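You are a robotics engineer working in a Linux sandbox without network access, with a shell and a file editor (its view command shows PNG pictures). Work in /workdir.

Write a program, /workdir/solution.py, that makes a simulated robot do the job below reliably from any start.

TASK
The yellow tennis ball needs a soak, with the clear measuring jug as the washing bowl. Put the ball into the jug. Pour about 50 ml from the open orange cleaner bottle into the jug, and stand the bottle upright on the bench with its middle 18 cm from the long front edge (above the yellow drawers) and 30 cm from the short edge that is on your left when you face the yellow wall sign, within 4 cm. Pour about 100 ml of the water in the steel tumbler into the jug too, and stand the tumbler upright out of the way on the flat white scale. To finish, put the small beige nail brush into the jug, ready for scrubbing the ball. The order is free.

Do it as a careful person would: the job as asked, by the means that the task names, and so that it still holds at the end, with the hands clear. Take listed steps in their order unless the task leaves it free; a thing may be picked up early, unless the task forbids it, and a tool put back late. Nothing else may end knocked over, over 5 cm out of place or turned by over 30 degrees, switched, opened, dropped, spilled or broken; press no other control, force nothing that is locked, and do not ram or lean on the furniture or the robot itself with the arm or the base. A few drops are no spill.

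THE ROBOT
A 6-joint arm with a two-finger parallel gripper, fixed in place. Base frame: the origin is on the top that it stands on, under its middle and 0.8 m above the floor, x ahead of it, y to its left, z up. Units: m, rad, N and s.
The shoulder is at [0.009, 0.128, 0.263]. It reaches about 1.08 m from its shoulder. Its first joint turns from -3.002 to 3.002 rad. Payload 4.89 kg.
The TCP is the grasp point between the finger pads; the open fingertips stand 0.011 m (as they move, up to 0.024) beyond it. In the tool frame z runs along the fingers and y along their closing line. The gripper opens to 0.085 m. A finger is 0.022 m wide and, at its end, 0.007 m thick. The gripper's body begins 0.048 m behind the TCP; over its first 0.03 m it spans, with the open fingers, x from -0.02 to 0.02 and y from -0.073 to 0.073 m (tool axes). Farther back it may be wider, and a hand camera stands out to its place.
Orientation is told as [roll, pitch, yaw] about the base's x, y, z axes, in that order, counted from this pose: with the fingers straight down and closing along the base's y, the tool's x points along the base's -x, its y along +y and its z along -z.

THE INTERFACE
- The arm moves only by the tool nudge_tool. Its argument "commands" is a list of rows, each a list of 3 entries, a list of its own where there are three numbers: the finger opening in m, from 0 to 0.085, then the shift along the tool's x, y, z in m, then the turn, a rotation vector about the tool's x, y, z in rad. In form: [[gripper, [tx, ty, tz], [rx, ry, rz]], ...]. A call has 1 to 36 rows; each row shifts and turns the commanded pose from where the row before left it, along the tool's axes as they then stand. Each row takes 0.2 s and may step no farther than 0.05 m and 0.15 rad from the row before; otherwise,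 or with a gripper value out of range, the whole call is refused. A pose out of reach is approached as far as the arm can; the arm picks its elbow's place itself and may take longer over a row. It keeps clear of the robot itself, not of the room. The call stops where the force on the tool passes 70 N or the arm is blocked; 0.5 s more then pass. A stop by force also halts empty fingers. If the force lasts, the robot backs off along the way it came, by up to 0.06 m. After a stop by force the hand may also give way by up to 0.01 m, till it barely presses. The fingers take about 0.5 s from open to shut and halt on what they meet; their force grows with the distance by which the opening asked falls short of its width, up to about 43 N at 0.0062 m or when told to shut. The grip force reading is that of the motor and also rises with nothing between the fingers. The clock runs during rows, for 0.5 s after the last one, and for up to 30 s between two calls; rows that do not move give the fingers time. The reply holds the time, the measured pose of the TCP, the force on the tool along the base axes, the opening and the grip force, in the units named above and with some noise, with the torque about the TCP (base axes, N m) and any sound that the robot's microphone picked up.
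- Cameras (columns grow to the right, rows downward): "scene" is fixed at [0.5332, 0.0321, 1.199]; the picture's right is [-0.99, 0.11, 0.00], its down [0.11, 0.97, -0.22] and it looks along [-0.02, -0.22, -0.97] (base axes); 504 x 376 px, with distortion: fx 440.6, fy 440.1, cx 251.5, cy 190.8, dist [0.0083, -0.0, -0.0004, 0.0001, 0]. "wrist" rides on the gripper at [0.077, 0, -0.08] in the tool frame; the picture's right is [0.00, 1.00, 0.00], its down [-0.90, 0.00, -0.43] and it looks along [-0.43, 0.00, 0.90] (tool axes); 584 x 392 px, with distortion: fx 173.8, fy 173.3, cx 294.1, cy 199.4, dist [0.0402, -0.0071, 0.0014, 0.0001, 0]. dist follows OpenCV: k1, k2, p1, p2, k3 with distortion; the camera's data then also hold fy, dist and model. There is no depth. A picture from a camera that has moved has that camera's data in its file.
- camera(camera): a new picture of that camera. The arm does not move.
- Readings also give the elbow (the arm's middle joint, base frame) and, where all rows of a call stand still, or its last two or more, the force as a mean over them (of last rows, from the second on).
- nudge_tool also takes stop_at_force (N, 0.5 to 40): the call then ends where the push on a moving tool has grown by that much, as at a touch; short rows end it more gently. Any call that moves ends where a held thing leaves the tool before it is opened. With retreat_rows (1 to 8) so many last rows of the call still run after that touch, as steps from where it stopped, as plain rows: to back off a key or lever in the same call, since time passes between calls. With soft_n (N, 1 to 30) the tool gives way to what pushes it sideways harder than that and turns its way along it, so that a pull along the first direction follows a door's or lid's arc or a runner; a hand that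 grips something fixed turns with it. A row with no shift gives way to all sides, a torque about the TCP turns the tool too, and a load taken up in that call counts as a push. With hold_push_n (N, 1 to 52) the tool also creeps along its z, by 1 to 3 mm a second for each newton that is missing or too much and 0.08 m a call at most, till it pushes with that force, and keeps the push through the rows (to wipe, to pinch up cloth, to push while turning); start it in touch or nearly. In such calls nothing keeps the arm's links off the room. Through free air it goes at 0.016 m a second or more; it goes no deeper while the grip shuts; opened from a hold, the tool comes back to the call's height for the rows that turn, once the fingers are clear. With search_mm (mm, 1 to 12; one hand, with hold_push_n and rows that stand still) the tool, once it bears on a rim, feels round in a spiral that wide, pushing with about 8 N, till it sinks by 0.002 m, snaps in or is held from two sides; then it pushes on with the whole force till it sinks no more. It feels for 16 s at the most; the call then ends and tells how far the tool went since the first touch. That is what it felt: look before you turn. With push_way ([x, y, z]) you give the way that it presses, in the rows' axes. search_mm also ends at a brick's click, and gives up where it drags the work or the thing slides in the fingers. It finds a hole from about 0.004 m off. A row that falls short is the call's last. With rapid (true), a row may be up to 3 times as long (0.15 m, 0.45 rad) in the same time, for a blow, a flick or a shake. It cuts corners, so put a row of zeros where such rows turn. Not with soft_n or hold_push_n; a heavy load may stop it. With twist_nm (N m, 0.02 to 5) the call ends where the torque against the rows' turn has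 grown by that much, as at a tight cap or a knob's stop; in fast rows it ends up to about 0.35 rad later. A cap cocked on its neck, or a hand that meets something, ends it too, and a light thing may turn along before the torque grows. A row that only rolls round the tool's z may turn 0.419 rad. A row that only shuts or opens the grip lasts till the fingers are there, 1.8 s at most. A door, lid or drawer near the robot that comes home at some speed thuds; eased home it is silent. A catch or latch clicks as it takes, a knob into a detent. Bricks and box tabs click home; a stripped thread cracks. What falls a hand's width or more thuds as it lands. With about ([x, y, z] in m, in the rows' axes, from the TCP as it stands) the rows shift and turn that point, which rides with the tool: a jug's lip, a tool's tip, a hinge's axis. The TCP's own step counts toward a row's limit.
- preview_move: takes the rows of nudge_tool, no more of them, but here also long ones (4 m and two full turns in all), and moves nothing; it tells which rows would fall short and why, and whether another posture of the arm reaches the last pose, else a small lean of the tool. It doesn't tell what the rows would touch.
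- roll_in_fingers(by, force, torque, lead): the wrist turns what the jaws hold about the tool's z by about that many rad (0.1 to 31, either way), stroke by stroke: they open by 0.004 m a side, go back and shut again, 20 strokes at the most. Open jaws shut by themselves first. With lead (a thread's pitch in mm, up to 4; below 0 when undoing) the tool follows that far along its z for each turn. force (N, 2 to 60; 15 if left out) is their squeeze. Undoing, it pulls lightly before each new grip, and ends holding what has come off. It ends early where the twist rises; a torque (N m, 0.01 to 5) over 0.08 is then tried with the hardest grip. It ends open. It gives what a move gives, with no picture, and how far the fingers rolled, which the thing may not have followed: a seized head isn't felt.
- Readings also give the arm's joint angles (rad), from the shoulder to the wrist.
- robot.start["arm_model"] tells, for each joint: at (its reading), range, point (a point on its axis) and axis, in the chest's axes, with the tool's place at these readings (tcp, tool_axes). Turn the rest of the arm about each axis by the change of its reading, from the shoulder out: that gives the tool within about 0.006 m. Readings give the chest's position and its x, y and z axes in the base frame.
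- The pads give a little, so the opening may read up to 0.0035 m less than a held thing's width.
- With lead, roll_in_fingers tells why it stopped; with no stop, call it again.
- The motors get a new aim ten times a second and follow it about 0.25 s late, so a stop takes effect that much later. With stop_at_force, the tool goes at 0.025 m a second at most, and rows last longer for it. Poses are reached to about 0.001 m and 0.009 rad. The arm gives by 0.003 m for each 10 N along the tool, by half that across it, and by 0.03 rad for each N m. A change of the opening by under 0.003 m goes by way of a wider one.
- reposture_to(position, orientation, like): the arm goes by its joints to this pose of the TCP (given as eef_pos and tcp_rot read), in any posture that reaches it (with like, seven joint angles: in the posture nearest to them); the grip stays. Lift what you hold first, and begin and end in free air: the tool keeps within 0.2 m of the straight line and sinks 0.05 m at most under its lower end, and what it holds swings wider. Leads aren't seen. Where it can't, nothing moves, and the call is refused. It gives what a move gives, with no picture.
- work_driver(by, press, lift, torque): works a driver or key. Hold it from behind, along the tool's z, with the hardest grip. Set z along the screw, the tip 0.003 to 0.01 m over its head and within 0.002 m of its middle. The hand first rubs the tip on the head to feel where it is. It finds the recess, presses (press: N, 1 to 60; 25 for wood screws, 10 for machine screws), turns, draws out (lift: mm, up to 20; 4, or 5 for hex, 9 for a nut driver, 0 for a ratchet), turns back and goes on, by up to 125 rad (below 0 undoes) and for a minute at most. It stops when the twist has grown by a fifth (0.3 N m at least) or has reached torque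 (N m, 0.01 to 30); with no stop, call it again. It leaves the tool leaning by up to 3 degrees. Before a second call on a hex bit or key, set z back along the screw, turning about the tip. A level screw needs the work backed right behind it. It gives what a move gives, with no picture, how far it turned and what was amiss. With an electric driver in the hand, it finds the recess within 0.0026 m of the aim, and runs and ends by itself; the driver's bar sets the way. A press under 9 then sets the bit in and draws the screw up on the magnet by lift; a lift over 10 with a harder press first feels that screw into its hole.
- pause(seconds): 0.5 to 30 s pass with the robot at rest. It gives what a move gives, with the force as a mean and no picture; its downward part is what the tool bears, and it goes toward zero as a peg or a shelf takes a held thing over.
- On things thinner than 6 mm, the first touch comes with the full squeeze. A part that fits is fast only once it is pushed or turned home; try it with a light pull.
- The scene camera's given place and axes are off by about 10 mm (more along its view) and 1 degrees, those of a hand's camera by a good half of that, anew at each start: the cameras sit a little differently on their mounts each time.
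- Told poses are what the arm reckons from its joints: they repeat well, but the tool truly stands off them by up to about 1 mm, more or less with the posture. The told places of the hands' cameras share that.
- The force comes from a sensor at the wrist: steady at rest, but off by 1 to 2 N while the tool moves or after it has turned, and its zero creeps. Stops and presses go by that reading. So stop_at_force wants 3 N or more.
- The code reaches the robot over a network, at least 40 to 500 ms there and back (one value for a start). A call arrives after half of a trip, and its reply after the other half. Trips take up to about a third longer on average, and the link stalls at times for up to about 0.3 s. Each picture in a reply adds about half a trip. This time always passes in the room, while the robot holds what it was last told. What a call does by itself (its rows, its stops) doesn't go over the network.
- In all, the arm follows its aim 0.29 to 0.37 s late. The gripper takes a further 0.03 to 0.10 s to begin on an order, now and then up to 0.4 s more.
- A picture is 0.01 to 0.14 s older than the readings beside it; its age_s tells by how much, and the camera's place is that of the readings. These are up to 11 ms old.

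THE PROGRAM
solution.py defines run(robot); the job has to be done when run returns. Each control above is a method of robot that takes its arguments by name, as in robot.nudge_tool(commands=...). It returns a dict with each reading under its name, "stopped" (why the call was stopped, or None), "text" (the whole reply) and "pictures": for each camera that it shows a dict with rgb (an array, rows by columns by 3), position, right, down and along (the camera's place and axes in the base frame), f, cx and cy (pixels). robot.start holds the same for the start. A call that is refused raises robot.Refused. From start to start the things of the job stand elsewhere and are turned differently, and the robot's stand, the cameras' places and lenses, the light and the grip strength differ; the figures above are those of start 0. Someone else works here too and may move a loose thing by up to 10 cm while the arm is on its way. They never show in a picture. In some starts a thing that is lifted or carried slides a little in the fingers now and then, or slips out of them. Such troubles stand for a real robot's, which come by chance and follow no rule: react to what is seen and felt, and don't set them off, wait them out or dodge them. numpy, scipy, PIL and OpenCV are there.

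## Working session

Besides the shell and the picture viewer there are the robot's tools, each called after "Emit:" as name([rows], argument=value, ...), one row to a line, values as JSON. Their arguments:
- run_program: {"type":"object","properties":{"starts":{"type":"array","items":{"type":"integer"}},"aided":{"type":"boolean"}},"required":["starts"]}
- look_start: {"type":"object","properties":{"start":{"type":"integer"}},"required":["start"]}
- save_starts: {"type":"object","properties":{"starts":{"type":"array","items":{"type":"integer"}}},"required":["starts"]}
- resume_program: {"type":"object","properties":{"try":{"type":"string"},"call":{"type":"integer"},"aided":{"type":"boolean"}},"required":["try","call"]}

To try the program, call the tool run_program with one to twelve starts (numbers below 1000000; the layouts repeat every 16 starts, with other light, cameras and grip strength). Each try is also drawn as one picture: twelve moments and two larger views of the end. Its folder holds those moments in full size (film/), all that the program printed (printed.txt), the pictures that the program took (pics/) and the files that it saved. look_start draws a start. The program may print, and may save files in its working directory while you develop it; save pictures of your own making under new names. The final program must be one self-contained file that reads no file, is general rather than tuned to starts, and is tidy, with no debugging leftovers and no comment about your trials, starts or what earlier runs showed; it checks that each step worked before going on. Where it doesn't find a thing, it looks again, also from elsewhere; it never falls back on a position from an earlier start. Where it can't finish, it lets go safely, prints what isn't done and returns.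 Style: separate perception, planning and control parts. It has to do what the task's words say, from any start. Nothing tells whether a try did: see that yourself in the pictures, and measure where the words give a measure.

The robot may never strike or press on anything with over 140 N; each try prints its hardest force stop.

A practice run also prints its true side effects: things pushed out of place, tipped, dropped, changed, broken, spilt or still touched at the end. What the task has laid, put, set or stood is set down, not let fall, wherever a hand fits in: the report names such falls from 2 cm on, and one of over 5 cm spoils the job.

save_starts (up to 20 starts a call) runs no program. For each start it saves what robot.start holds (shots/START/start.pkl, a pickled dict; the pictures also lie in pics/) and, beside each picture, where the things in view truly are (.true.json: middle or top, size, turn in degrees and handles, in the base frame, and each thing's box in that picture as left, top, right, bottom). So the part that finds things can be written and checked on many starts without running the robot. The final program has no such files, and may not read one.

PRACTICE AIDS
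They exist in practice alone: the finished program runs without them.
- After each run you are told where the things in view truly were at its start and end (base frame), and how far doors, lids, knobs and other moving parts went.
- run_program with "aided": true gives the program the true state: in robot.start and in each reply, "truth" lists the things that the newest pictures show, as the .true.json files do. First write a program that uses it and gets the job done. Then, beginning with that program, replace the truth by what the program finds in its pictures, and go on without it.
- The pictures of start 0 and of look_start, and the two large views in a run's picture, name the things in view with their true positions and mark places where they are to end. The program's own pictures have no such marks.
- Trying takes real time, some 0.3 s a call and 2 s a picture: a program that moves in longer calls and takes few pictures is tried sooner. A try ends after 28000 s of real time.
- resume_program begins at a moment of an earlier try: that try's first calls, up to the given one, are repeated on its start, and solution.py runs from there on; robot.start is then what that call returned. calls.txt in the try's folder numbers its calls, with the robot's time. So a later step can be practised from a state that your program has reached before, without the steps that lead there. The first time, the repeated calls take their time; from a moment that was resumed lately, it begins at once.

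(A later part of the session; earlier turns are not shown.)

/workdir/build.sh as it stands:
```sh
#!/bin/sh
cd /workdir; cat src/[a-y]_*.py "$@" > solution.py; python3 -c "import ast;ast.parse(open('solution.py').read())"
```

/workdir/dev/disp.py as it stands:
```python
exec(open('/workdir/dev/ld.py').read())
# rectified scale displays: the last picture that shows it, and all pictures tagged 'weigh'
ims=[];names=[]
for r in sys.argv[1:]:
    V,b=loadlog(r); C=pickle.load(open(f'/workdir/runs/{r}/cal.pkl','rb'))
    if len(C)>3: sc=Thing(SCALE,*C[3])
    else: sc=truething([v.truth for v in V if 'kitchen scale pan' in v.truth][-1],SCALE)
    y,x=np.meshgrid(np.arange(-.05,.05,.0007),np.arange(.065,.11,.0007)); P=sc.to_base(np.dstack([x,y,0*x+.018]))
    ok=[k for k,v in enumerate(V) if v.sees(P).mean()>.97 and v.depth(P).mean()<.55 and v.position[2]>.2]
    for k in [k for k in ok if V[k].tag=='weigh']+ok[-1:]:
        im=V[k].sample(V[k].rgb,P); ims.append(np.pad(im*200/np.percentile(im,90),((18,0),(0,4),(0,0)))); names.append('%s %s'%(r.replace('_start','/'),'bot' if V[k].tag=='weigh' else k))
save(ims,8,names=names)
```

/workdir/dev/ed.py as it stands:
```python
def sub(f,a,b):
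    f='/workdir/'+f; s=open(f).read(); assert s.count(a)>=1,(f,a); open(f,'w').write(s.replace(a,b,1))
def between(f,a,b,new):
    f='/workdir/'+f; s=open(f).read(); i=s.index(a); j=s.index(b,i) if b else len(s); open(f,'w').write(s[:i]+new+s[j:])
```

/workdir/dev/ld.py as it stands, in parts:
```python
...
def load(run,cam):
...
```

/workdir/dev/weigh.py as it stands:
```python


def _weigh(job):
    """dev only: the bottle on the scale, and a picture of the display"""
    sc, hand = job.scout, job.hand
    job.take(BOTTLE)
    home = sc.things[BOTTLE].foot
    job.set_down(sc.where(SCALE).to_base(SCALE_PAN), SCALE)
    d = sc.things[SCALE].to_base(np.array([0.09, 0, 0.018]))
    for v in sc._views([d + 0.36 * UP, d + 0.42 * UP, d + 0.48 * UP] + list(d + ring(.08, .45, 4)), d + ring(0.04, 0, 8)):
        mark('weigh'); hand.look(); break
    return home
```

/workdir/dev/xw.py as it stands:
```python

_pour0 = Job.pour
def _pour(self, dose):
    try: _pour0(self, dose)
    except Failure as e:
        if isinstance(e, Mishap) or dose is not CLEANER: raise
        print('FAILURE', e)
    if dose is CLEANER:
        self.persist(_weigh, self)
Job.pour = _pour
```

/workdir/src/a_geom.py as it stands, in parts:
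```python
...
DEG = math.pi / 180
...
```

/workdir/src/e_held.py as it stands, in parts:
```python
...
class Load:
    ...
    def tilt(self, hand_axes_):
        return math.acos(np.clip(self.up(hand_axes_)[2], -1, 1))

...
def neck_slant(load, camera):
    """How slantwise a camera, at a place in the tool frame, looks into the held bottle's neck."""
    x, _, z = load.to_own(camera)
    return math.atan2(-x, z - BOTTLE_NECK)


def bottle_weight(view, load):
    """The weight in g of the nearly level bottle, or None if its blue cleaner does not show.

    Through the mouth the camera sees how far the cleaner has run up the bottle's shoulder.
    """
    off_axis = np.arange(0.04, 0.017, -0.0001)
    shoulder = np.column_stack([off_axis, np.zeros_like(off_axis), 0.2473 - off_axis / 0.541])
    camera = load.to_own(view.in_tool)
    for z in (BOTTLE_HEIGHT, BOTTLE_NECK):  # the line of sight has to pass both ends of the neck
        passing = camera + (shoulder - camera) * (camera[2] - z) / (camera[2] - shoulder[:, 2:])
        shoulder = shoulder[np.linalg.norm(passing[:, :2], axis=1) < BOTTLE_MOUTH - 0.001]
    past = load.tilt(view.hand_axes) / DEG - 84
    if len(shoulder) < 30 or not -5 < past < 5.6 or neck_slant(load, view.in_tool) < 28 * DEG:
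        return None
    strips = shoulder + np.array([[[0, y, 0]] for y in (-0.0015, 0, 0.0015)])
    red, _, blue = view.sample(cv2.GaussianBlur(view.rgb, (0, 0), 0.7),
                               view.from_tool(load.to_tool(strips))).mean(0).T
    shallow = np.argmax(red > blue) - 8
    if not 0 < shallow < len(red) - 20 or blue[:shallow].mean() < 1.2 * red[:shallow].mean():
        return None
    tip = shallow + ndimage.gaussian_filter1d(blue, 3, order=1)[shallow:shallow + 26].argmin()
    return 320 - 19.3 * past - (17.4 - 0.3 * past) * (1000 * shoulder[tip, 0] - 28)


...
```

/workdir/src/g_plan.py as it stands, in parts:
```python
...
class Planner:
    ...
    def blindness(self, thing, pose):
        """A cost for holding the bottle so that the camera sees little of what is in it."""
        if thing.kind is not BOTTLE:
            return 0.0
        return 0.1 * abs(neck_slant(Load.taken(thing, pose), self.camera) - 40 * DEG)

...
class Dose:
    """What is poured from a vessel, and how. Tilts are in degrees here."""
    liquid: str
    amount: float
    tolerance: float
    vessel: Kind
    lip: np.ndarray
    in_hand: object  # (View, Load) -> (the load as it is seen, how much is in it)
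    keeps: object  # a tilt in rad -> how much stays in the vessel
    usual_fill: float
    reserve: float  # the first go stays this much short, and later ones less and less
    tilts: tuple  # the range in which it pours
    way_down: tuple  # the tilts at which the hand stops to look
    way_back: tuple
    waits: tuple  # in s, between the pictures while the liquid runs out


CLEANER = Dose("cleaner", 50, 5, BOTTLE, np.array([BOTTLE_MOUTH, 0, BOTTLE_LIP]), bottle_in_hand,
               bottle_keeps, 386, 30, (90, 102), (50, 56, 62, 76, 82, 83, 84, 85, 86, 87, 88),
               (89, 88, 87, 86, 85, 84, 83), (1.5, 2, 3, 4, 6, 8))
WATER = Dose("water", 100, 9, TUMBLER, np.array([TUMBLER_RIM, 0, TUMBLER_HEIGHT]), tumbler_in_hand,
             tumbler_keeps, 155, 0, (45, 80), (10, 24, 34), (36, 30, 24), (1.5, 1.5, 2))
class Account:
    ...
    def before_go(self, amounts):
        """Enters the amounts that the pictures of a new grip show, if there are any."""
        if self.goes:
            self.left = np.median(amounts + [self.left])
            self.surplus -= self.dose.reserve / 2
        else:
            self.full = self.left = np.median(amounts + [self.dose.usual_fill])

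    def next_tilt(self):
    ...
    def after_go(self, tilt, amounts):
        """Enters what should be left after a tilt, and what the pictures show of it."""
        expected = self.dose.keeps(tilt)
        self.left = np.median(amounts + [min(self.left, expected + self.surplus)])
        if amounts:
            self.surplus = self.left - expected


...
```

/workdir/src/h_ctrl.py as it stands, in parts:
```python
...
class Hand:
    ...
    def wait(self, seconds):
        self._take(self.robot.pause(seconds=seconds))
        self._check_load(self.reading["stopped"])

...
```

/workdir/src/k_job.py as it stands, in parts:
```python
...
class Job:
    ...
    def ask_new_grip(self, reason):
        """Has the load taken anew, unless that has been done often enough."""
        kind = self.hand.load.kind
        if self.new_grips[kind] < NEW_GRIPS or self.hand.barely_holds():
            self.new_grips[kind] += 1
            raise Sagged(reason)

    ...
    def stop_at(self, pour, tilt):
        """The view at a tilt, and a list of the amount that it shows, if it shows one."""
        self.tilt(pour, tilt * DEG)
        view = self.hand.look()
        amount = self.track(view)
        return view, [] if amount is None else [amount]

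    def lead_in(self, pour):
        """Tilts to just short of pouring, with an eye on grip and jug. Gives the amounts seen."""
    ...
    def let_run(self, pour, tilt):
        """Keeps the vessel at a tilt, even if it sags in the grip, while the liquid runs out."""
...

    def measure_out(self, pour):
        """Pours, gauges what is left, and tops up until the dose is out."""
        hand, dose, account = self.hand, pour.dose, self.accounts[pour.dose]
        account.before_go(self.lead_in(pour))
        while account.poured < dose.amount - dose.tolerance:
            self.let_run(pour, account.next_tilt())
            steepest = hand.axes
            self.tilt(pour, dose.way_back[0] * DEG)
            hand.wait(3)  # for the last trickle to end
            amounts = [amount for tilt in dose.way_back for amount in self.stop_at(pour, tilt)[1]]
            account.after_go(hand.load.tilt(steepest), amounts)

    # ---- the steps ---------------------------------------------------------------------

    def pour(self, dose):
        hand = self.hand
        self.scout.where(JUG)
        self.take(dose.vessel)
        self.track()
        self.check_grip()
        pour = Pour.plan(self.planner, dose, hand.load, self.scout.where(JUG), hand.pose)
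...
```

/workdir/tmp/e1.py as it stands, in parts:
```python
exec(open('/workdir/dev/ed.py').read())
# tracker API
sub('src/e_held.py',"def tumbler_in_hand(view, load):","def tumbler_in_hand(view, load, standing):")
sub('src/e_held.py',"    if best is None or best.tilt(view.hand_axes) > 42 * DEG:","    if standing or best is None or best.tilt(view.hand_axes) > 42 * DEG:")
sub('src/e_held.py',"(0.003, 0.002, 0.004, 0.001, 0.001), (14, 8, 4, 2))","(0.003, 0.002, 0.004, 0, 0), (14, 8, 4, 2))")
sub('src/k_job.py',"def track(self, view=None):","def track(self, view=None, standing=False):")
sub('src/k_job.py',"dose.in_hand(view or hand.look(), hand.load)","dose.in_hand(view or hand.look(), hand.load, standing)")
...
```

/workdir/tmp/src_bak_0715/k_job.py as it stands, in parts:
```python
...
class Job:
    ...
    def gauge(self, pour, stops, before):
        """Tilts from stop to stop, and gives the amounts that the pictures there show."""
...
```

```bash
cd /workdir && cat > tmp/e.py <<'E'
exec(open('/workdir/dev/ed.py').read())
sub('src/e_held.py','''not -5 < past < 5.6 or neck_slant(load, view.in_tool) < 28 * DEG:''','''not -3 < past < 5 or neck_slant(load, view.in_tool) < 29.5 * DEG:''')
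sub('src/e_held.py','''    return 320 - 19.3 * past - (17.4 - 0.3 * past) * (1000 * shoulder[tip, 0] - 28)
''','''    reach = 1000 * shoulder[tip, 0]  # in mm from the axis; close to the neck it tells little
    return 371.5 - 20.4 * past - 17.9 * (reach - 25) if reach > 20.3 else None
''')
sub('src/g_plan.py','''386, 30, (90, 102), (50, 56, 62, 76, 82, 83, 84, 85, 86, 87, 88),
               (89, 88, 87, 86, 85, 84, 83), (1.5''','''386, 30, (90, 102), (50, 56, 62, 76, 82, 83, 84, 85, 86),
               (78, 83, 84, 85, 86, 87), (1.5''')
sub('src/g_plan.py','''    way_back: tuple
''','''    way_back: tuple  # the same after a go; at the first of them the liquid runs back and settles
''')
sub('src/g_plan.py','self.camera) - 40 * DEG','self.camera) - 42 * DEG')
between('src/k_job.py','    def measure_out','    # ---- the steps','''    def gauge(self, pour):
        """The amounts that the vessel shows after a go; none if they do not agree."""
        for _ in range(2):
            self.tilt(pour, pour.dose.way_back[0] * DEG)
            self.hand.wait(3)
            amounts = [amount for tilt in pour.dose.way_back
                       for amount in self.stop_at(pour, tilt)[1]]
            if len(amounts) > 1 and np.median(np.abs(amounts - np.median(amounts))) < 7:
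                return amounts
        return []

    def measure_out(self, pour):
        """Pours, gauges what is left, and tops up until the dose is out."""
        hand, dose, account = self.hand, pour.dose, self.accounts[pour.dose]
        account.before_go(self.lead_in(pour))
        while account.poured < dose.amount - dose.tolerance:
            self.let_run(pour, account.next_tilt())
            steepest = hand.axes
            amounts = self.gauge(pour)
            account.after_go(hand.load.tilt(steepest), amounts)
            if not amounts:
                self.ask_new_grip(f"the {dose.liquid} cannot be gauged")

''')
E
python3 tmp/e.py; awk 'length>100' src/*.py; grep -h "ACCOUNT water" runs/03[12]*/notes.txt | cut -c17-120 | head -70
```

```text
CCOUNT water [155.  154.6 152.5] full 155 left 155
CCOUNT water [75.1 74.9 75.7] tilt 67.18 left 75 surplus 0.973 poured 80
CCOUNT water [56.8 56.9 58.3] tilt 70.18 left 57.6 surplus -0.125 poured 97.4
CCOUNT water [156.7 156.5 157.6] full 156 left 156
CCOUNT water [60.3 59.8 62.9] tilt 69.62 left 60.5 surplus -0.203 poured 96
CCOUNT water [154.8 154.3 150.6] full 155 left 155
CCOUNT water [75.6 76.2 75.8] tilt 66.20 left 76 surplus -3.63 poured 78.8
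CCOUNT water [60.1 58.1 57.4] tilt 69.82 left 57.8 surplus -1.88 poured 97
CCOUNT water [156.4 157.6 152.1] full 155 left 155
CCOUNT water [65.2 66.3 65.8] tilt 67.45 left 66.1 surplus -6.47 poured 88.9
CCOUNT water [58.4 58.8 58.3] tilt 69.14 left 58.4 surplus -4.91 poured 96.6
CCOUNT water [154.  154.7 155.9] full 155 left 155
CCOUNT water [68.8 69.9 69.6] tilt 67.32 left 69.8 surplus -3.48 poured 85.2
CCOUNT water [61.3 58.1 57.5] tilt 69.67 left 57.8 surplus -2.62 poured 97.2
CCOUNT water [158.8 158.8 158. ] full 158 left 158
CCOUNT water [81.9 83.4 84.4] tilt 66.10 left 82.7 surplus 2.52 poured 75.3
CCOUNT water [61.5 61.4 61.2] tilt 70.10 left 61.3 surplus 3.12 poured 96.7
ACCOUNT water [155.5 158.4 150.4] full 155 left 155
ACCOUNT water [75.2 73.2 76.3] tilt 67.82 left 74.2 surplus 3.75 poured 80.8
ACCOUNT water [58.6 53.3 54.8] tilt 70.74 left 56.7 surplus 1.84 poured 98.3
CCOUNT water [154.4 154.8 152.2] full 155 left 155
CCOUNT water [70.  71.8 72.8] tilt 67.13 left 72.3 surplus -2.01 poured 82.5
CCOUNT water [52.9 53.5 54.7] tilt 69.63 left 54.1 surplus -6.55 poured 101
CCOUNT water [157.5 158. ] full 158 left 158
CCOUNT water [66.5 67.5 67.8] tilt 68.83 left 67 surplus 2.1 poured 90.5
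ACCOUNT water [56.7 56.5 57.2] tilt 66.95 left 56.9 surplus -18.4 poured 101
ACCOUNT water [156.4 157.2 153.3] full 156 left 156
ACCOUNT water [70.5 71.4 72.5] tilt 67.00 left 72 surplus -3.1 poured 83.7
ACCOUNT water [58.4 58.4 59.7] tilt 70.28 left 58.4 surplus 1.15 poured 97.3
CCOUNT water [155.4 155.6 151.7] full 155 left 155
ACCOUNT water [72.6 73.9 74.1] tilt 67.13 left 74 surplus -0.318 poured 81.2
ACCOUNT water [55.4 55.1 55.6] tilt 69.63 left 55.5 surplus -5.13 poured 99.7
ACCOUNT water [155.  154.9 152. ] full 155 left 155
ACCOUNT water [73.9 75.7 76.4] tilt 62.56 left 76 surplus -24.9 poured 78.9
ACCOUNT water [75.5 76.3 76.5] tilt 65.28 left 75.9 surplus -9.02 poured 79
ACCOUNT water [63.3 63.9 64.4] tilt 68.51 left 63.6 surplus -3.09 poured 91.3
ACCOUNT water [155.  154.9 156.6] full 155 left 155
ACCOUNT water [70.1 69.5 68.6] tilt 67.39 left 69.8 surplus -3.05 poured 85.2
ACCOUNT water [59.9 57.6 56.5] tilt 69.87 left 57.1 surplus -2.31 poured 97.9
ACCOUNT water [154.1 155. ] full 155 left 155
ACCOUNT water [61.1 60.2 60.8] tilt 69.24 left 60.9 surplus -1.82 poured 94.1
ACCOUNT water [158.9 157.3 158.9] full 158 left 158
ACCOUNT water [80.5 82.  82.6] tilt 66.29 left 81.2 surplus 2.16 poured 76.9
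ACCOUNT water [64.3 64.5 64. ] tilt 69.22 left 64.4 surplus 1.55 poured 93.7
ACCOUNT water [155.8 156.9] full 156 left 156
ACCOUNT water [83.1 79.9 81.5] tilt 66.32 left 80.7 surplus 1.8 poured 75.1
ACCOUNT water [59.3 55.9 56.1] tilt 70.19 left 57.7 surplus -0.00799 poured 98.1
```

```bash
cd /workdir && sed -i 's/Dose("water", 100, 9,/Dose("water", 100, 7,/' src/g_plan.py && ./build.sh dev/weigh.py dev/xw.py dev/wrap.py
```

```text
(no output)
```

Emit:
run_program(starts=[47,34,40,15,13,9,33,35], aided=true)

```text
start 47: the program ran to its end; ended at 703 s after 338 calls; force stops 0; side effects: none; picture: runs/033_start47/film.png
truly, at the start (base frame, m): tennis ball middle [0.523, 0.054, 0.033], turned -21.0 degrees; measuring jug middle [0.72, -0.035, 0.073], turned 90.0 degrees; cleaner bottle middle [0.559, -0.079, 0.124], turned -125.0 degrees; cleaning bench top top [0.53, -0.24, 0.0], turned 90.0 degrees; steel tumbler middle [0.437, -0.066, 0.053], turned 178.0 degrees; kitchen scale pan top [0.35, -0.518, 0.018], turned -180.0 degrees; nail brush middle [0.243, -0.023, 0.017], turned -114.0 degrees; short five kilo dumbbell middle [0.47, -0.26, 0.073], turned -180.0 degrees; short two and a half kilo dumbbell middle [0.23, -0.26, 0.059], turned -180.0 degrees; spray bottle trigger middle [0.67, -0.483, 0.225], turned to -0.0 degrees (shut 0.0, open 20.0)
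truly, at the end (base frame, m): tennis ball middle [0.716, -0.066, 0.037], turned -19.0 degrees; measuring jug middle [0.72, -0.035, 0.073], turned 90.0 degrees; cleaner bottle middle [0.924, -0.044, 0.124], turned 65.0 degrees; cleaning bench top top [0.53, -0.24, 0.0], turned 90.0 degrees; steel tumbler middle [0.351, -0.515, 0.071], turned -172.0 degrees; kitchen scale pan top [0.35, -0.518, 0.018], turned -180.0 degrees; nail brush middle [0.724, -0.049, 0.084], turned -103.0 degrees; spray bottle trigger middle [0.67, -0.483, 0.225], turned to -0.0 degrees (shut 0.0, open 20.0); kitchen scale tare button middle [0.295, -0.414, 0.019], slid to -0.0 (shut 0.0, open 0.002); short five kilo dumbbell middle [0.47, -0.26, 0.073], turned -180.0 degrees; kitchen scale middle [0.35, -0.5, 0.009], turned -180.0 degrees; short two and a half kilo dumbbell middle [0.23, -0.26, 0.059], turned -180.0 degrees; surface spray bottle middle [0.67, -0.52, 0.135], turned -90.0 degrees
truly, parts that move: spray bottle trigger turns from 0 (shut) to 20 (open) degrees: -0 at the start, -0 to -0 on the way, -0 at the end; kitchen scale tare button slides from 0 (shut) to 2 (open) mm: -0 at the start, -0 to -0 on the way, -0 at the end; dial turns from 0 (shut) to 355 (open) degrees: 0 at the start, 0 to 0 on the way, 0 at the end; right bench drawer slides from 0 (shut) to 360 (open) mm: 0 at the start, 0 to 0 on the way, 0 at the end; bench wipes pack lid turns from 0 (shut) to 150 (open) degrees: -0 at the start, -0 to -0 on the way, -0 at the end
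Poured about 51 ml of cleaner.
Poured about 95 ml of water.
The job is done.

start 34: the program ran to its end; ended at 591 s after 326 calls; force stops 0; side effects: none; picture: runs/033_start34/film.png
truly, at the start (base frame, m): tennis ball middle [0.576, 0.041, 0.033], turned -76.0 degrees; measuring jug middle [0.72, -0.035, 0.073], turned 90.0 degrees; cleaner bottle middle [0.544, -0.066, 0.124], turned 35.0 degrees; cleaning bench top top [0.53, -0.24, 0.0], turned 90.0 degrees; steel tumbler middle [0.371, 0.016, 0.053], turned -174.0 degrees; kitchen scale pan top [0.35, -0.518, 0.018], turned -180.0 degrees; nail brush middle [0.422, -0.098, 0.017], turned 20.0 degrees
truly, at the end (base frame, m): tennis ball middle [0.716, -0.057, 0.037], turned -75.0 degrees; measuring jug middle [0.72, -0.035, 0.073], turned 90.0 degrees; cleaner bottle middle [0.927, -0.043, 0.124], turned -114.0 degrees; cleaning bench top top [0.53, -0.24, 0.0], turned 90.0 degrees; steel tumbler middle [0.354, -0.514, 0.071], turned -35.0 degrees; kitchen scale pan top [0.35, -0.518, 0.018], turned -180.0 degrees; nail brush middle [0.717, -0.039, 0.084], turned 7.0 degrees; spray bottle trigger middle [0.67, -0.483, 0.225], turned to -0.0 degrees (shut 0.0, open 20.0); kitchen scale tare button middle [0.295, -0.414, 0.019], slid to -0.0 (shut 0.0, open 0.002); short five kilo dumbbell middle [0.47, -0.26, 0.073], turned -180.0 degrees; kitchen scale middle [0.35, -0.5, 0.009], turned -180.0 degrees; short two and a half kilo dumbbell middle [0.23, -0.26, 0.059], turned -180.0 degrees; surface spray bottle middle [0.67, -0.52, 0.135], turned -90.0 degrees
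truly, parts that move: kitchen scale tare button slides from 0 (shut) to 2 (open) mm: -0 at the start, -0 to -0 on the way, -0 at the end; spray bottle trigger turns from 0 (shut) to 20 (open) degrees: -0 at the start, -0 to -0 on the way, -0 at the end; dial turns from 0 (shut) to 355 (open) degrees: 0 at the start, 0 to 0 on the way, 0 at the end
Poured about 63 ml of cleaner.
Poured about 102 ml of water.
The job is done.

start 40: the program ran to its end; ended at 699 s after 366 calls; force stops 0; side effects: none; picture: runs/033_start40/film.png
truly, at the start (base frame, m): tennis ball middle [0.544, 0.101, 0.033], turned -47.0 degrees; measuring jug middle [0.72, -0.035, 0.073], turned 90.0 degrees; cleaner bottle middle [0.546, -0.091, 0.124], turned 106.0 degrees; cleaning bench top top [0.53, -0.24, 0.0], turned 90.0 degrees; steel tumbler middle [0.442, -0.05, 0.053], turned 162.0 degrees; kitchen scale pan top [0.35, -0.518, 0.018], turned -180.0 degrees; nail brush middle [0.256, 0.049, 0.017], turned -88.0 degrees; short five kilo dumbbell middle [0.47, -0.26, 0.073], turned -180.0 degrees; short two and a half kilo dumbbell middle [0.23, -0.26, 0.059], turned -180.0 degrees; kitchen scale tare button middle [0.295, -0.414, 0.019], slid to -0.0 (shut 0.0, open 0.002)
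truly, at the end (base frame, m): tennis ball middle [0.727, -0.036, 0.037], turned -46.0 degrees; measuring jug middle [0.72, -0.035, 0.073], turned 90.0 degrees; cleaner bottle middle [0.932, -0.051, 0.124], turned 60.0 degrees; cleaning bench top top [0.53, -0.24, 0.0], turned 90.0 degrees; steel tumbler middle [0.347, -0.516, 0.071], turned 173.0 degrees; kitchen scale pan top [0.35, -0.518, 0.018], turned -180.0 degrees; nail brush middle [0.715, -0.049, 0.084], turned 58.0 degrees; kitchen scale tare button middle [0.295, -0.414, 0.019], slid to -0.0 (shut 0.0, open 0.002); kitchen scale middle [0.35, -0.5, 0.009], turned -180.0 degrees; short two and a half kilo dumbbell middle [0.23, -0.26, 0.059], turned -180.0 degrees; dial middle [0.03, -0.53, 0.048], turned to 0.0 degrees (shut 0.0, open 355.0); short five kilo dumbbell middle [0.47, -0.26, 0.073], turned -180.0 degrees; kitchen timer middle [0.03, -0.53, 0.017], turned -180.0 degrees
truly, parts that move: kitchen scale tare button slides from 0 (shut) to 2 (open) mm: -0 at the start, -0 to -0 on the way, -0 at the end; spray bottle trigger turns from 0 (shut) to 20 (open) degrees: -0 at the start, -0 to -0 on the way, -0 at the end; dial turns from 0 (shut) to 355 (open) degrees: 0 at the start, 0 to 0 on the way, 0 at the end; bench wipes pack lid turns from 0 (shut) to 150 (open) degrees: -0 at the start, -0 to -0 on the way, -0 at the end; right bench drawer slides from 0 (shut) to 360 (open) mm: 0 at the start, 0 to 0 on the way, 0 at the end; middle bench drawer slides from 0 (shut) to 360 (open) mm: 0 at the start, 0 to 0 on the way, 0 at the end
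Poured about 48 ml of cleaner.
Poured about 99 ml of water.
Trying again, since the jug does not show where it was.
The job is done.

start 15: the program ran to its end; ended at 731 s after 390 calls; force stops 0; side effects: none; picture: runs/033_start15/film.png
truly, at the start (base frame, m): tennis ball middle [0.523, 0.054, 0.033], turned -21.0 degrees; measuring jug middle [0.72, -0.035, 0.073], turned 90.0 degrees; cleaner bottle middle [0.559, -0.079, 0.124], turned -125.0 degrees; cleaning bench top top [0.53, -0.24, 0.0], turned 90.0 degrees; steel tumbler middle [0.437, -0.066, 0.053], turned 178.0 degrees; kitchen scale pan top [0.35, -0.518, 0.018], turned -180.0 degrees; nail brush middle [0.243, -0.023, 0.017], turned -114.0 degrees; short five kilo dumbbell middle [0.47, -0.26, 0.073], turned -180.0 degrees
truly, at the end (base frame, m): tennis ball middle [0.715, -0.065, 0.037], turned -22.0 degrees; measuring jug middle [0.72, -0.035, 0.073], turned 90.0 degrees; cleaner bottle middle [0.923, -0.041, 0.124], turned 66.0 degrees; cleaning bench top top [0.53, -0.24, 0.0], turned 90.0 degrees; steel tumbler middle [0.351, -0.514, 0.071], turned 178.0 degrees; kitchen scale pan top [0.35, -0.518, 0.018], turned -180.0 degrees; nail brush middle [0.722, -0.046, 0.085], turned -111.0 degrees; spray bottle trigger middle [0.67, -0.483, 0.225], turned to -0.0 degrees (shut 0.0, open 20.0); kitchen scale tare button middle [0.295, -0.414, 0.019], slid to -0.0 (shut 0.0, open 0.002); short five kilo dumbbell middle [0.47, -0.26, 0.073], turned -180.0 degrees; kitchen scale middle [0.35, -0.5, 0.009], turned -180.0 degrees; short two and a half kilo dumbbell middle [0.23, -0.26, 0.059], turned -180.0 degrees; surface spray bottle middle [0.67, -0.52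, 0.135], turned -90.0 degrees
truly, parts that move: kitchen scale tare button slides from 0 (shut) to 2 (open) mm: -0 at the start, -0 to -0 on the way, -0 at the end; spray bottle trigger turns from 0 (shut) to 20 (open) degrees: -0 at the start, -0 to -0 on the way, -0 at the end; left bench drawer slides from 0 (shut) to 360 (open) mm: 0 at the start, 0 to 0 on the way, 0 at the end; dial turns from 0 (shut) to 355 (open) degrees: 0 at the start, 0 to 0 on the way, 0 at the end; right bench drawer slides from 0 (shut) to 360 (open) mm: 0 at the start, 0 to 0 on the way, 0 at the end; bench wipes pack lid turns from 0 (shut) to 150 (open) degrees: -0 at the start, -0 to -0 on the way, -0 at the end
Trying again, since the cleaner cannot be gauged.
Poured about 47 ml of cleaner.
Poured about 100 ml of water.
The job is done.

start 13: the program ran to its end; ended at 714 s after 375 calls; force stops 0; side effects: none; picture: runs/033_start13/film.png
truly, at the start (base frame, m): tennis ball middle [0.6, 0.064, 0.033], turned 138.0 degrees; measuring jug middle [0.755, -0.046, 0.073], turned -93.0 degrees; cleaner bottle middle [0.6, -0.08, 0.124], turned 90.0 degrees; cleaning bench top top [0.58, -0.24, 0.0], turned 90.0 degrees; steel tumbler middle [0.298, -0.11, 0.053], turned -107.0 degrees; kitchen scale pan top [0.4, -0.518, 0.018], turned -180.0 degrees; nail brush middle [0.43, 0.078, 0.017], turned 47.0 degrees
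truly, at the end (base frame, m): tennis ball middle [0.755, -0.031, 0.037], turned 138.0 degrees; measuring jug middle [0.755, -0.046, 0.073], turned -93.0 degrees; cleaner bottle middle [0.978, -0.045, 0.124], turned -125.0 degrees; cleaning bench top top [0.58, -0.24, 0.0], turned 90.0 degrees; steel tumbler middle [0.4, -0.515, 0.071], turned -127.0 degrees; kitchen scale pan top [0.4, -0.518, 0.018], turned -180.0 degrees; nail brush middle [0.755, -0.032, 0.087], turned 50.0 degrees; kitchen scale tare button middle [0.345, -0.414, 0.019], slid to -0.0 (shut 0.0, open 0.002); kitchen scale middle [0.4, -0.5, 0.009], turned -180.0 degrees; short two and a half kilo dumbbell middle [0.28, -0.26, 0.059], turned -180.0 degrees; dial middle [0.08, -0.53, 0.048], turned to 0.0 degrees (shut 0.0, open 355.0); short five kilo dumbbell middle [0.52, -0.26, 0.073], turned -180.0 degrees; kitchen timer middle [0.08, -0.53, 0.017], turned -180.0 degrees
truly, parts that move: kitchen scale tare button slides from 0 (shut) to 2 (open) mm: -0 at the start, -0 to -0 on the way, -0 at the end; bench wipes pack lid turns from 0 (shut) to 150 (open) degrees: -0 at the start, -0 to -0 on the way, -0 at the end; spray bottle trigger turns from 0 (shut) to 20 (open) degrees: -0 at the start, -0 to -0 on the way, -0 at the end; dial turns from 0 (shut) to 355 (open) degrees: 0 at the start, 0 to 0 on the way, 0 at the end
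Poured about 48 ml of cleaner.
Poured about 95 ml of water.
The job is done.

start 9: the program ran to its end; ended at 757 s after 380 calls; force stops 0; side effects: none; picture: runs/033_start9/film.png
truly, at the start (base frame, m): tennis ball middle [0.528, 0.101, 0.033], turned 157.0 degrees; measuring jug middle [0.77, -0.035, 0.073], turned 90.0 degrees; cleaner bottle middle [0.6, -0.08, 0.124], turned 90.0 degrees; cleaning bench top top [0.58, -0.24, 0.0], turned 90.0 degrees; steel tumbler middle [0.279, 0.051, 0.053], turned 126.0 degrees; kitchen scale pan top [0.4, -0.518, 0.018], turned -180.0 degrees; nail brush middle [0.506, -0.028, 0.017], turned -143.0 degrees; short two and a half kilo dumbbell middle [0.28, -0.26, 0.059], turned -180.0 degrees; short five kilo dumbbell middle [0.52, -0.26, 0.073], turned -180.0 degrees; kitchen scale tare button middle [0.345, -0.414, 0.019], slid to -0.0 (shut 0.0, open 0.002); spray bottle trigger middle [0.72, -0.483, 0.225], turned to -0.0 degrees (shut 0.0, open 20.0)
truly, at the end (base frame, m): tennis ball middle [0.769, -0.05, 0.037], turned 156.0 degrees; measuring jug middle [0.77, -0.035, 0.073], turned 90.0 degrees; cleaner bottle middle [0.981, -0.043, 0.124], turned -121.0 degrees; cleaning bench top top [0.58, -0.24, 0.0], turned 90.0 degrees; steel tumbler middle [0.402, -0.514, 0.071], turned -167.0 degrees; kitchen scale pan top [0.4, -0.518, 0.018], turned -180.0 degrees; nail brush middle [0.77, -0.05, 0.087], turned -140.0 degrees; kitchen scale tare button middle [0.345, -0.414, 0.019], slid to -0.0 (shut 0.0, open 0.002); kitchen scale middle [0.4, -0.5, 0.009], turned -180.0 degrees; short two and a half kilo dumbbell middle [0.28, -0.26, 0.059], turned -180.0 degrees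; short five kilo dumbbell middle [0.52, -0.26, 0.073], turned -180.0 degrees; dial middle [0.08, -0.53, 0.048], turned to 0.0 degrees (shut 0.0, open 355.0)
truly, parts that move: kitchen scale tare button slides from 0 (shut) to 2 (open) mm: -0 at the start, -0 to -0 on the way, -0 at the end; spray bottle trigger turns from 0 (shut) to 20 (open) degrees: -0 at the start, -0 to -0 on the way, -0 at the end; dial turns from 0 (shut) to 355 (open) degrees: 0 at the start, 0 to 0 on the way, 0 at the end; bench wipes pack lid turns from 0 (shut) to 150 (open) degrees: -0 at the start, -0 to -0 on the way, -0 at the end
Poured about 50 ml of cleaner.
Poured about 97 ml of water.
Trying again, since the brush does not show where it was.
The job is done.

start 33: the program ran to its end; ended at 854 s after 437 calls; force stops 0; side effects: none; picture: runs/033_start33/film.png
truly, at the start (base frame, m): tennis ball middle [0.411, 0.503, 0.033], turned 145.0 degrees; measuring jug middle [0.569, 0.519, 0.073], turned 135.0 degrees; cleaner bottle middle [0.467, 0.375, 0.124], turned 102.0 degrees; cleaning bench top top [0.58, 0.24, 0.0], turned 135.0 degrees; steel tumbler middle [0.226, 0.237, 0.053], turned -175.0 degrees; kitchen scale pan top [0.649, -0.083, 0.018], turned -135.0 degrees; nail brush middle [0.313, 0.445, 0.017], turned 79.0 degrees
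truly, at the end (base frame, m): tennis ball middle [0.579, 0.51, 0.037], turned 145.0 degrees; measuring jug middle [0.569, 0.519, 0.073], turned 135.0 degrees; cleaner bottle middle [0.719, 0.661, 0.124], turned -65.0 degrees; cleaning bench top top [0.58, 0.24, 0.0], turned 135.0 degrees; steel tumbler middle [0.649, -0.082, 0.071], turned -40.0 degrees; kitchen scale pan top [0.649, -0.083, 0.018], turned -135.0 degrees; nail brush middle [0.58, 0.509, 0.087], turned 80.0 degrees; kitchen scale tare button middle [0.537, -0.049, 0.019], slid to -0.0 (shut 0.0, open 0.002); kitchen scale middle [0.636, -0.071, 0.009], turned -135.0 degrees; short two and a half kilo dumbbell middle [0.382, 0.014, 0.059], turned -135.0 degrees; spray bottle trigger middle [0.851, 0.167, 0.225], turned to -0.0 degrees (shut 0.0, open 20.0); dial middle [0.431, -0.318, 0.048], turned to 0.0 degrees (shut 0.0, open 355.0); short five kilo dumbbell middle [0.552, 0.184, 0.073], turned -135.0 degrees; kitchen timer middle [0.431, -0.318, 0.017], turned -135.0 degrees
truly, parts that move: kitchen scale tare button slides from 0 (shut) to 2 (open) mm: -0 at the start, -0 to -0 on the way, -0 at the end; bench wipes pack lid turns from 0 (shut) to 150 (open) degrees: -0 at the start, -0 to -0 on the way, -0 at the end; spray bottle trigger turns from 0 (shut) to 20 (open) degrees: -0 at the start, -0 to -0 on the way, -0 at the end; middle bench drawer slides from 0 (shut) to 360 (open) mm: 0 at the start, 0 to 0 on the way, 0 at the end; left bench drawer slides from 0 (shut) to 360 (open) mm: 0 at the start, 0 to 0 on the way, 0 at the end; dial turns from 0 (shut) to 355 (open) degrees: 0 at the start, 0 to 0 on the way, 0 at the end; right bench drawer slides from 0 (shut) to 360 (open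) mm: 0 at the start, 0 to 0 on the way, 0 at the end
Trying again, since the cleaner cannot be gauged.
Trying again, since the jug does not show where it was.
Trying again, since the cleaner does not show in the bottle.
Poured about 45 ml of cleaner.
Poured about 95 ml of water.
The job is done.

start 35: the program ran to its end; ended at 787 s after 377 calls; force stops 0; side effects: none; picture: runs/033_start35/film.png
truly, at the start (base frame, m): tennis ball middle [0.524, 0.03, 0.033], turned -57.0 degrees; measuring jug middle [0.768, -0.034, 0.073], turned -94.0 degrees; cleaner bottle middle [0.611, -0.071, 0.124], turned 12.0 degrees; cleaning bench top top [0.58, -0.24, 0.0], turned 90.0 degrees; steel tumbler middle [0.282, 0.054, 0.053], turned 116.0 degrees; kitchen scale pan top [0.4, -0.518, 0.018], turned -180.0 degrees; nail brush middle [0.477, -0.103, 0.017], turned 6.0 degrees
truly, at the end (base frame, m): tennis ball middle [0.755, -0.025, 0.037], turned -52.0 degrees; measuring jug middle [0.768, -0.033, 0.073], turned -95.0 degrees; cleaner bottle middle [0.974, -0.041, 0.124], turned -125.0 degrees; cleaning bench top top [0.58, -0.24, 0.0], turned 90.0 degrees; steel tumbler middle [0.401, -0.514, 0.071], turned -164.0 degrees; kitchen scale pan top [0.4, -0.518, 0.018], turned -180.0 degrees; nail brush middle [0.771, -0.005, 0.082], turned -19.0 degrees; kitchen scale tare button middle [0.345, -0.414, 0.019], slid to -0.0 (shut 0.0, open 0.002); kitchen scale middle [0.4, -0.5, 0.009], turned -180.0 degrees; short two and a half kilo dumbbell middle [0.28, -0.26, 0.059], turned -180.0 degrees; spray bottle trigger middle [0.72, -0.483, 0.225], turned to -0.0 degrees (shut 0.0, open 20.0); short five kilo dumbbell middle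 [0.52, -0.26, 0.073], turned -180.0 degrees; dial middle [0.08, -0.53, 0.048], turned to 0.0 degrees (shut 0.0, open 355.0)
truly, parts that move: kitchen scale tare button slides from 0 (shut) to 2 (open) mm: -0 at the start, -0 to -0 on the way, -0 at the end; bench wipes pack lid turns from 0 (shut) to 150 (open) degrees: -0 at the start, -0 to -0 on the way, -0 at the end; spray bottle trigger turns from 0 (shut) to 20 (open) degrees: -0 at the start, -0 to -0 on the way, -0 at the end; dial turns from 0 (shut) to 355 (open) degrees: 0 at the start, 0 to 0 on the way, 0 at the end
Trying again, since the cleaner does not show in the bottle.
Poured about 50 ml of cleaner.
Poured about 95 ml of water.
The job is done.
```

```bash
cd /workdir && python3 dev/disp.py 033_start47 033_start34 033_start40 033_start15 033_start13 033_start9 033_start33 033_start35; for s in runs/033*; do echo == $s; grep -E "ACCOUNT cleaner|ran |grasp bottle|PRINT Try|STOPPED" $s/notes.txt | grep -v "aim [67]" | cut -c1-170; done
```

```text
== runs/033_start13
 36.6 c22 #11 grasp bottle [267.6  61.    0. ] [  0.1   2.  148. ]
 99.2 c57 #27 ACCOUNT cleaner [383.7 385.9 380.8 386.1 385.6] full 386 left 386
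133.2 c72 #34 ran 270 aim 93.86 got 93.94
149.1 c85 #40 ACCOUNT cleaner [360.6 363.8 362.1 368.7 368.9] tilt 93.69 left 366 surplus -3.61 poured 19.5
182.9 c100 #47 ran 270 aim 94.46 got 94.62
199.1 c113 #53 ACCOUNT cleaner [344.2 347.4 346.8 351.  352.5] tilt 94.24 left 349 surplus -6.87 poured 36.6
232.7 c128 #60 ran 270 aim 94.70 got 94.82
248.5 c141 #66 ACCOUNT cleaner [336.2 337.  338.9 338.9 336. ] tilt 94.60 left 338 surplus -8.94 poured 47.8
300.2 c162 #72 grasp bottle [250.  58.   0.] [  1.    2.8 148. ]
== runs/033_start15
 43.0 c23 #11 grasp bottle [235.7  61.    0. ] [  1.1   1.7 148. ]
105.5 c58 #27 ACCOUNT cleaner [380.  380.4 378.1 378.8 380.4] full 380 left 380
139.7 c73 #34 ran 240 aim 94.10 got 94.31
155.7 c86 #40 ACCOUNT cleaner [350.1 349.6 354.5 356.1 347.4] tilt 93.84 left 352 surplus -13.6 poured 27.9
190.0 c101 #47 ran 240 aim 94.52 got 94.67
221.4 c127 #59 ACCOUNT cleaner [] tilt 90.64 left 352 surplus -13.6 poured 27.9
231.8 c129 #59 PRINT Trying again, since the cleaner cannot be gauged.
264.9 c144 #62 grasp bottle [300.  58.   0.] [ -1.5   2.6 148. ]
315.2 c179 #78 ACCOUNT cleaner [342.3 342.6 337.2 341.9 344.6] full 380 left 342
349.3 c194 #85 ran 300 aim 94.04 got 94.30
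365.2 c207 #91 ACCOUNT cleaner [340.9 333.3 332.5 341.2 332.5] tilt 94.09 left 333 surplus -26.9 poured 47.3
413.5 c227 #97 grasp bottle [250.  58.   0.] [  1.    2.8 148. ]
== runs/033_start33
 41.9 c22 #10 grasp bottle [281.4  58.    0. ] [ -0.6   2.9 148. ]
106.0 c57 #26 ACCOUNT cleaner [383.  381.7 381.9 387.6 385.4] full 384 left 384
140.3 c72 #33 ran 310 aim 93.92 got 94.37
172.8 c98 #45 ACCOUNT cleaner [] tilt 86.97 left 384 surplus 0 poured 0
183.3 c100 #45 PRINT Trying again, since the cleaner cannot be gauged.
215.6 c115 #48 grasp bottle [350.  58.   0.] [ -3.    0.5 148. ]
256.3 c135 #56 PRINT Trying again, since the jug does not show where it was.
355.3 c175 #73 PRINT Trying again, since the cleaner does not show in the bottle.
387.2 c190 #76 grasp bottle [70. 58.  0.] [ -1.   -2.8 148. ]
440.2 c225 #92 ACCOUNT cleaner [339.3 345.4 348.4 349.9 348.8] full 384 left 349
474.4 c240 #99 ran 100 aim 94.40 got 94.40
490.6 c253 #105 ACCOUNT cleaner [335.6 338.1 334.5 339.8 341. ] tilt 94.15 left 339 surplus -19.4 poured 45.3
537.0 c273 #111 grasp bottle [10. 58.  0.] [ -3.   -0.5 148. ]
== runs/033_start34
 40.6 c23 #11 grasp bottle [215.4  61.    0. ] [  1.6   1.2 148. ]
101.1 c58 #27 ACCOUNT cleaner [379.7 385.8 383.3 384.7 383.3] full 384 left 384
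134.2 c73 #34 ran 240 aim 93.92 got 94.10
149.3 c86 #40 ACCOUNT cleaner [359.3 366.2 364.5 368.3 370.3] tilt 93.83 left 366 surplus -0.0703 poured 17.7
182.8 c101 #47 ran 240 aim 94.64 got 94.91
197.8 c114 #53 ACCOUNT cleaner [347.9 337.1 346.5 344.  348.3] tilt 94.66 left 346 surplus 0.461 poured 38
230.9 c129 #60 ran 240 aim 95.07 got 95.47
245.9 c142 #66 ACCOUNT cleaner [319.3 317.9 320.3 321.5 322.2] tilt 95.16 left 321 surplus -12 poured 63.1
294.7 c163 #72 grasp bottle [250.  58.   0.] [  1.    2.8 148. ]
== runs/033_start35
 40.9 c22 #11 grasp bottle [193.9  61.    0. ] [  1.9   0.5 148. ]
124.8 c59 #27 PRINT Trying again, since the cleaner does not show in the bottle.
159.2 c74 #30 grasp bottle [300.  58.   0.] [ -1.5   2.6 148. ]
216.9 c109 #46 ACCOUNT cleaner [380.4 382.4 380.4 382.9 385.5] full 383 left 383
252.4 c123 #53 ran 300 aim 93.98 got 94.05
270.8 c136 #59 ACCOUNT cleaner [363.4 364.  368.  368.3 371. ] tilt 93.83 left 367 surplus 0.906 poured 15.6
307.9 c151 #66 ran 300 aim 94.64 got 94.70
326.3 c164 #72 ACCOUNT cleaner [343.7 344.2 345.2 344.3 348.5] tilt 94.59 left 345 surplus -2.56 poured 37.9
363.4 c179 #79 ran 300 aim 95.01 got 94.82
381.9 c192 #85 ACCOUNT cleaner [331.4 330.4 330.9 333.1 337.1] tilt 94.66 left 332 surplus -13.1 poured 50.4
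435.5 c213 #91 grasp bottle [220.  58.   0.] [  2.3   1.9 148. ]
== runs/033_start40
 43.4 c23 #11 grasp bottle [102.7  58.    0. ] [  0.7  -2.9 148. ]
110.7 c58 #27 ACCOUNT cleaner [377.4 382.6] full 383 left 383
143.5 c72 #34 ran 100 aim 93.98 got 93.60
159.4 c85 #40 ACCOUNT cleaner [370.8 372.9] tilt 93.47 left 373 surplus -2.37 poured 9.67
193.7 c100 #47 ran 100 aim 94.28 got 94.00
209.8 c113 #53 ACCOUNT cleaner [353.3 355.6 358.8] tilt 93.81 left 357 surplus -9.39 poured 25.4
244.0 c128 #60 ran 100 aim 94.52 got 94.60
260.1 c141 #66 ACCOUNT cleaner [338.5 341.2 342.2] tilt 94.37 left 342 surplus -11.1 poured 40.9
294.4 c156 #73 ran 100 aim 94.70 got 94.66
310.7 c169 #79 ACCOUNT cleaner [330.1 331.9 336.8] tilt 94.33 left 334 surplus -19.5 poured 48.3
360.0 c189 #85 grasp bottle [-40.  58.   0.] [ -2.3   1.9 148. ]
645.3 c336 #141 PRINT Trying again, since the jug does not show where it was.
== runs/033_start47
 46.3 c23 #11 grasp bottle [235.3  61.    0. ] [  1.1   1.6 148. ]
114.9 c58 #27 ACCOUNT cleaner [380.4 385.9 384.4 386.3 388.5] full 386 left 386
152.2 c73 #34 ran 240 aim 93.86 got 94.05
170.5 c86 #40 ACCOUNT cleaner [362.1 368.  369.1 371.2 370.8] tilt 93.79 left 369 surplus 1.28 poured 17.4
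207.5 c101 #47 ran 240 aim 94.58 got 94.38
226.0 c114 #53 ACCOUNT cleaner [353.6 354.9 353.8 355.2 360.3] tilt 94.06 left 355 surplus -5.54 poured 30.9
263.1 c129 #60 ran 240 aim 94.64 got 94.72
281.6 c142 #66 ACCOUNT cleaner [345.  340.1 341.4 341.  348.3] tilt 94.40 left 343 surplus -8.77 poured 42.8
318.7 c157 #73 ran 240 aim 94.64 got 94.66
337.2 c170 #79 ACCOUNT cleaner [338.4 334.  326.2 333.8 335. ] tilt 94.39 left 335 surplus -17.8 poured 51.4
390.7 c191 #85 grasp bottle [210.  61.   0.] [  1.7   1.  148. ]
== runs/033_start9
 45.4 c23 #11 grasp bottle [269.3  58.    0. ] [  0.   3. 148.]
111.5 c58 #27 ACCOUNT cleaner [386.6 388.8 385.3 389.1 391. ] full 388 left 388
147.0 c73 #34 ran 270 aim 93.80 got 94.04
164.5 c86 #40 ACCOUNT cleaner [369.7 372.3 372.3 375.1 376.7] tilt 93.66 left 372 surplus 1.89 poured 15.4
200.0 c101 #47 ran 270 aim 94.46 got 94.20
217.3 c114 #53 ACCOUNT cleaner [356.3 353.7 356.4 360.3 360.9] tilt 93.84 left 358 surplus -7.57 poured 29.4
252.6 c129 #60 ran 270 aim 94.46 got 94.62
269.9 c142 #66 ACCOUNT cleaner [343.3 344.3 348.  345.3 349.5] tilt 94.24 left 347 surplus -9.35 poured 41.1
305.8 c157 #73 ran 270 aim 94.58 got 94.56
323.1 c170 #79 ACCOUNT cleaner [334.6 338.1 336.8 338.  341.2] tilt 94.27 left 338 surplus -17.2 poured 49.6
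376.0 c191 #85 grasp bottle [250.  58.   0.] [  1.    2.8 148. ]
672.8 c335 #140 PRINT Trying again, since the brush does not show where it was.
```

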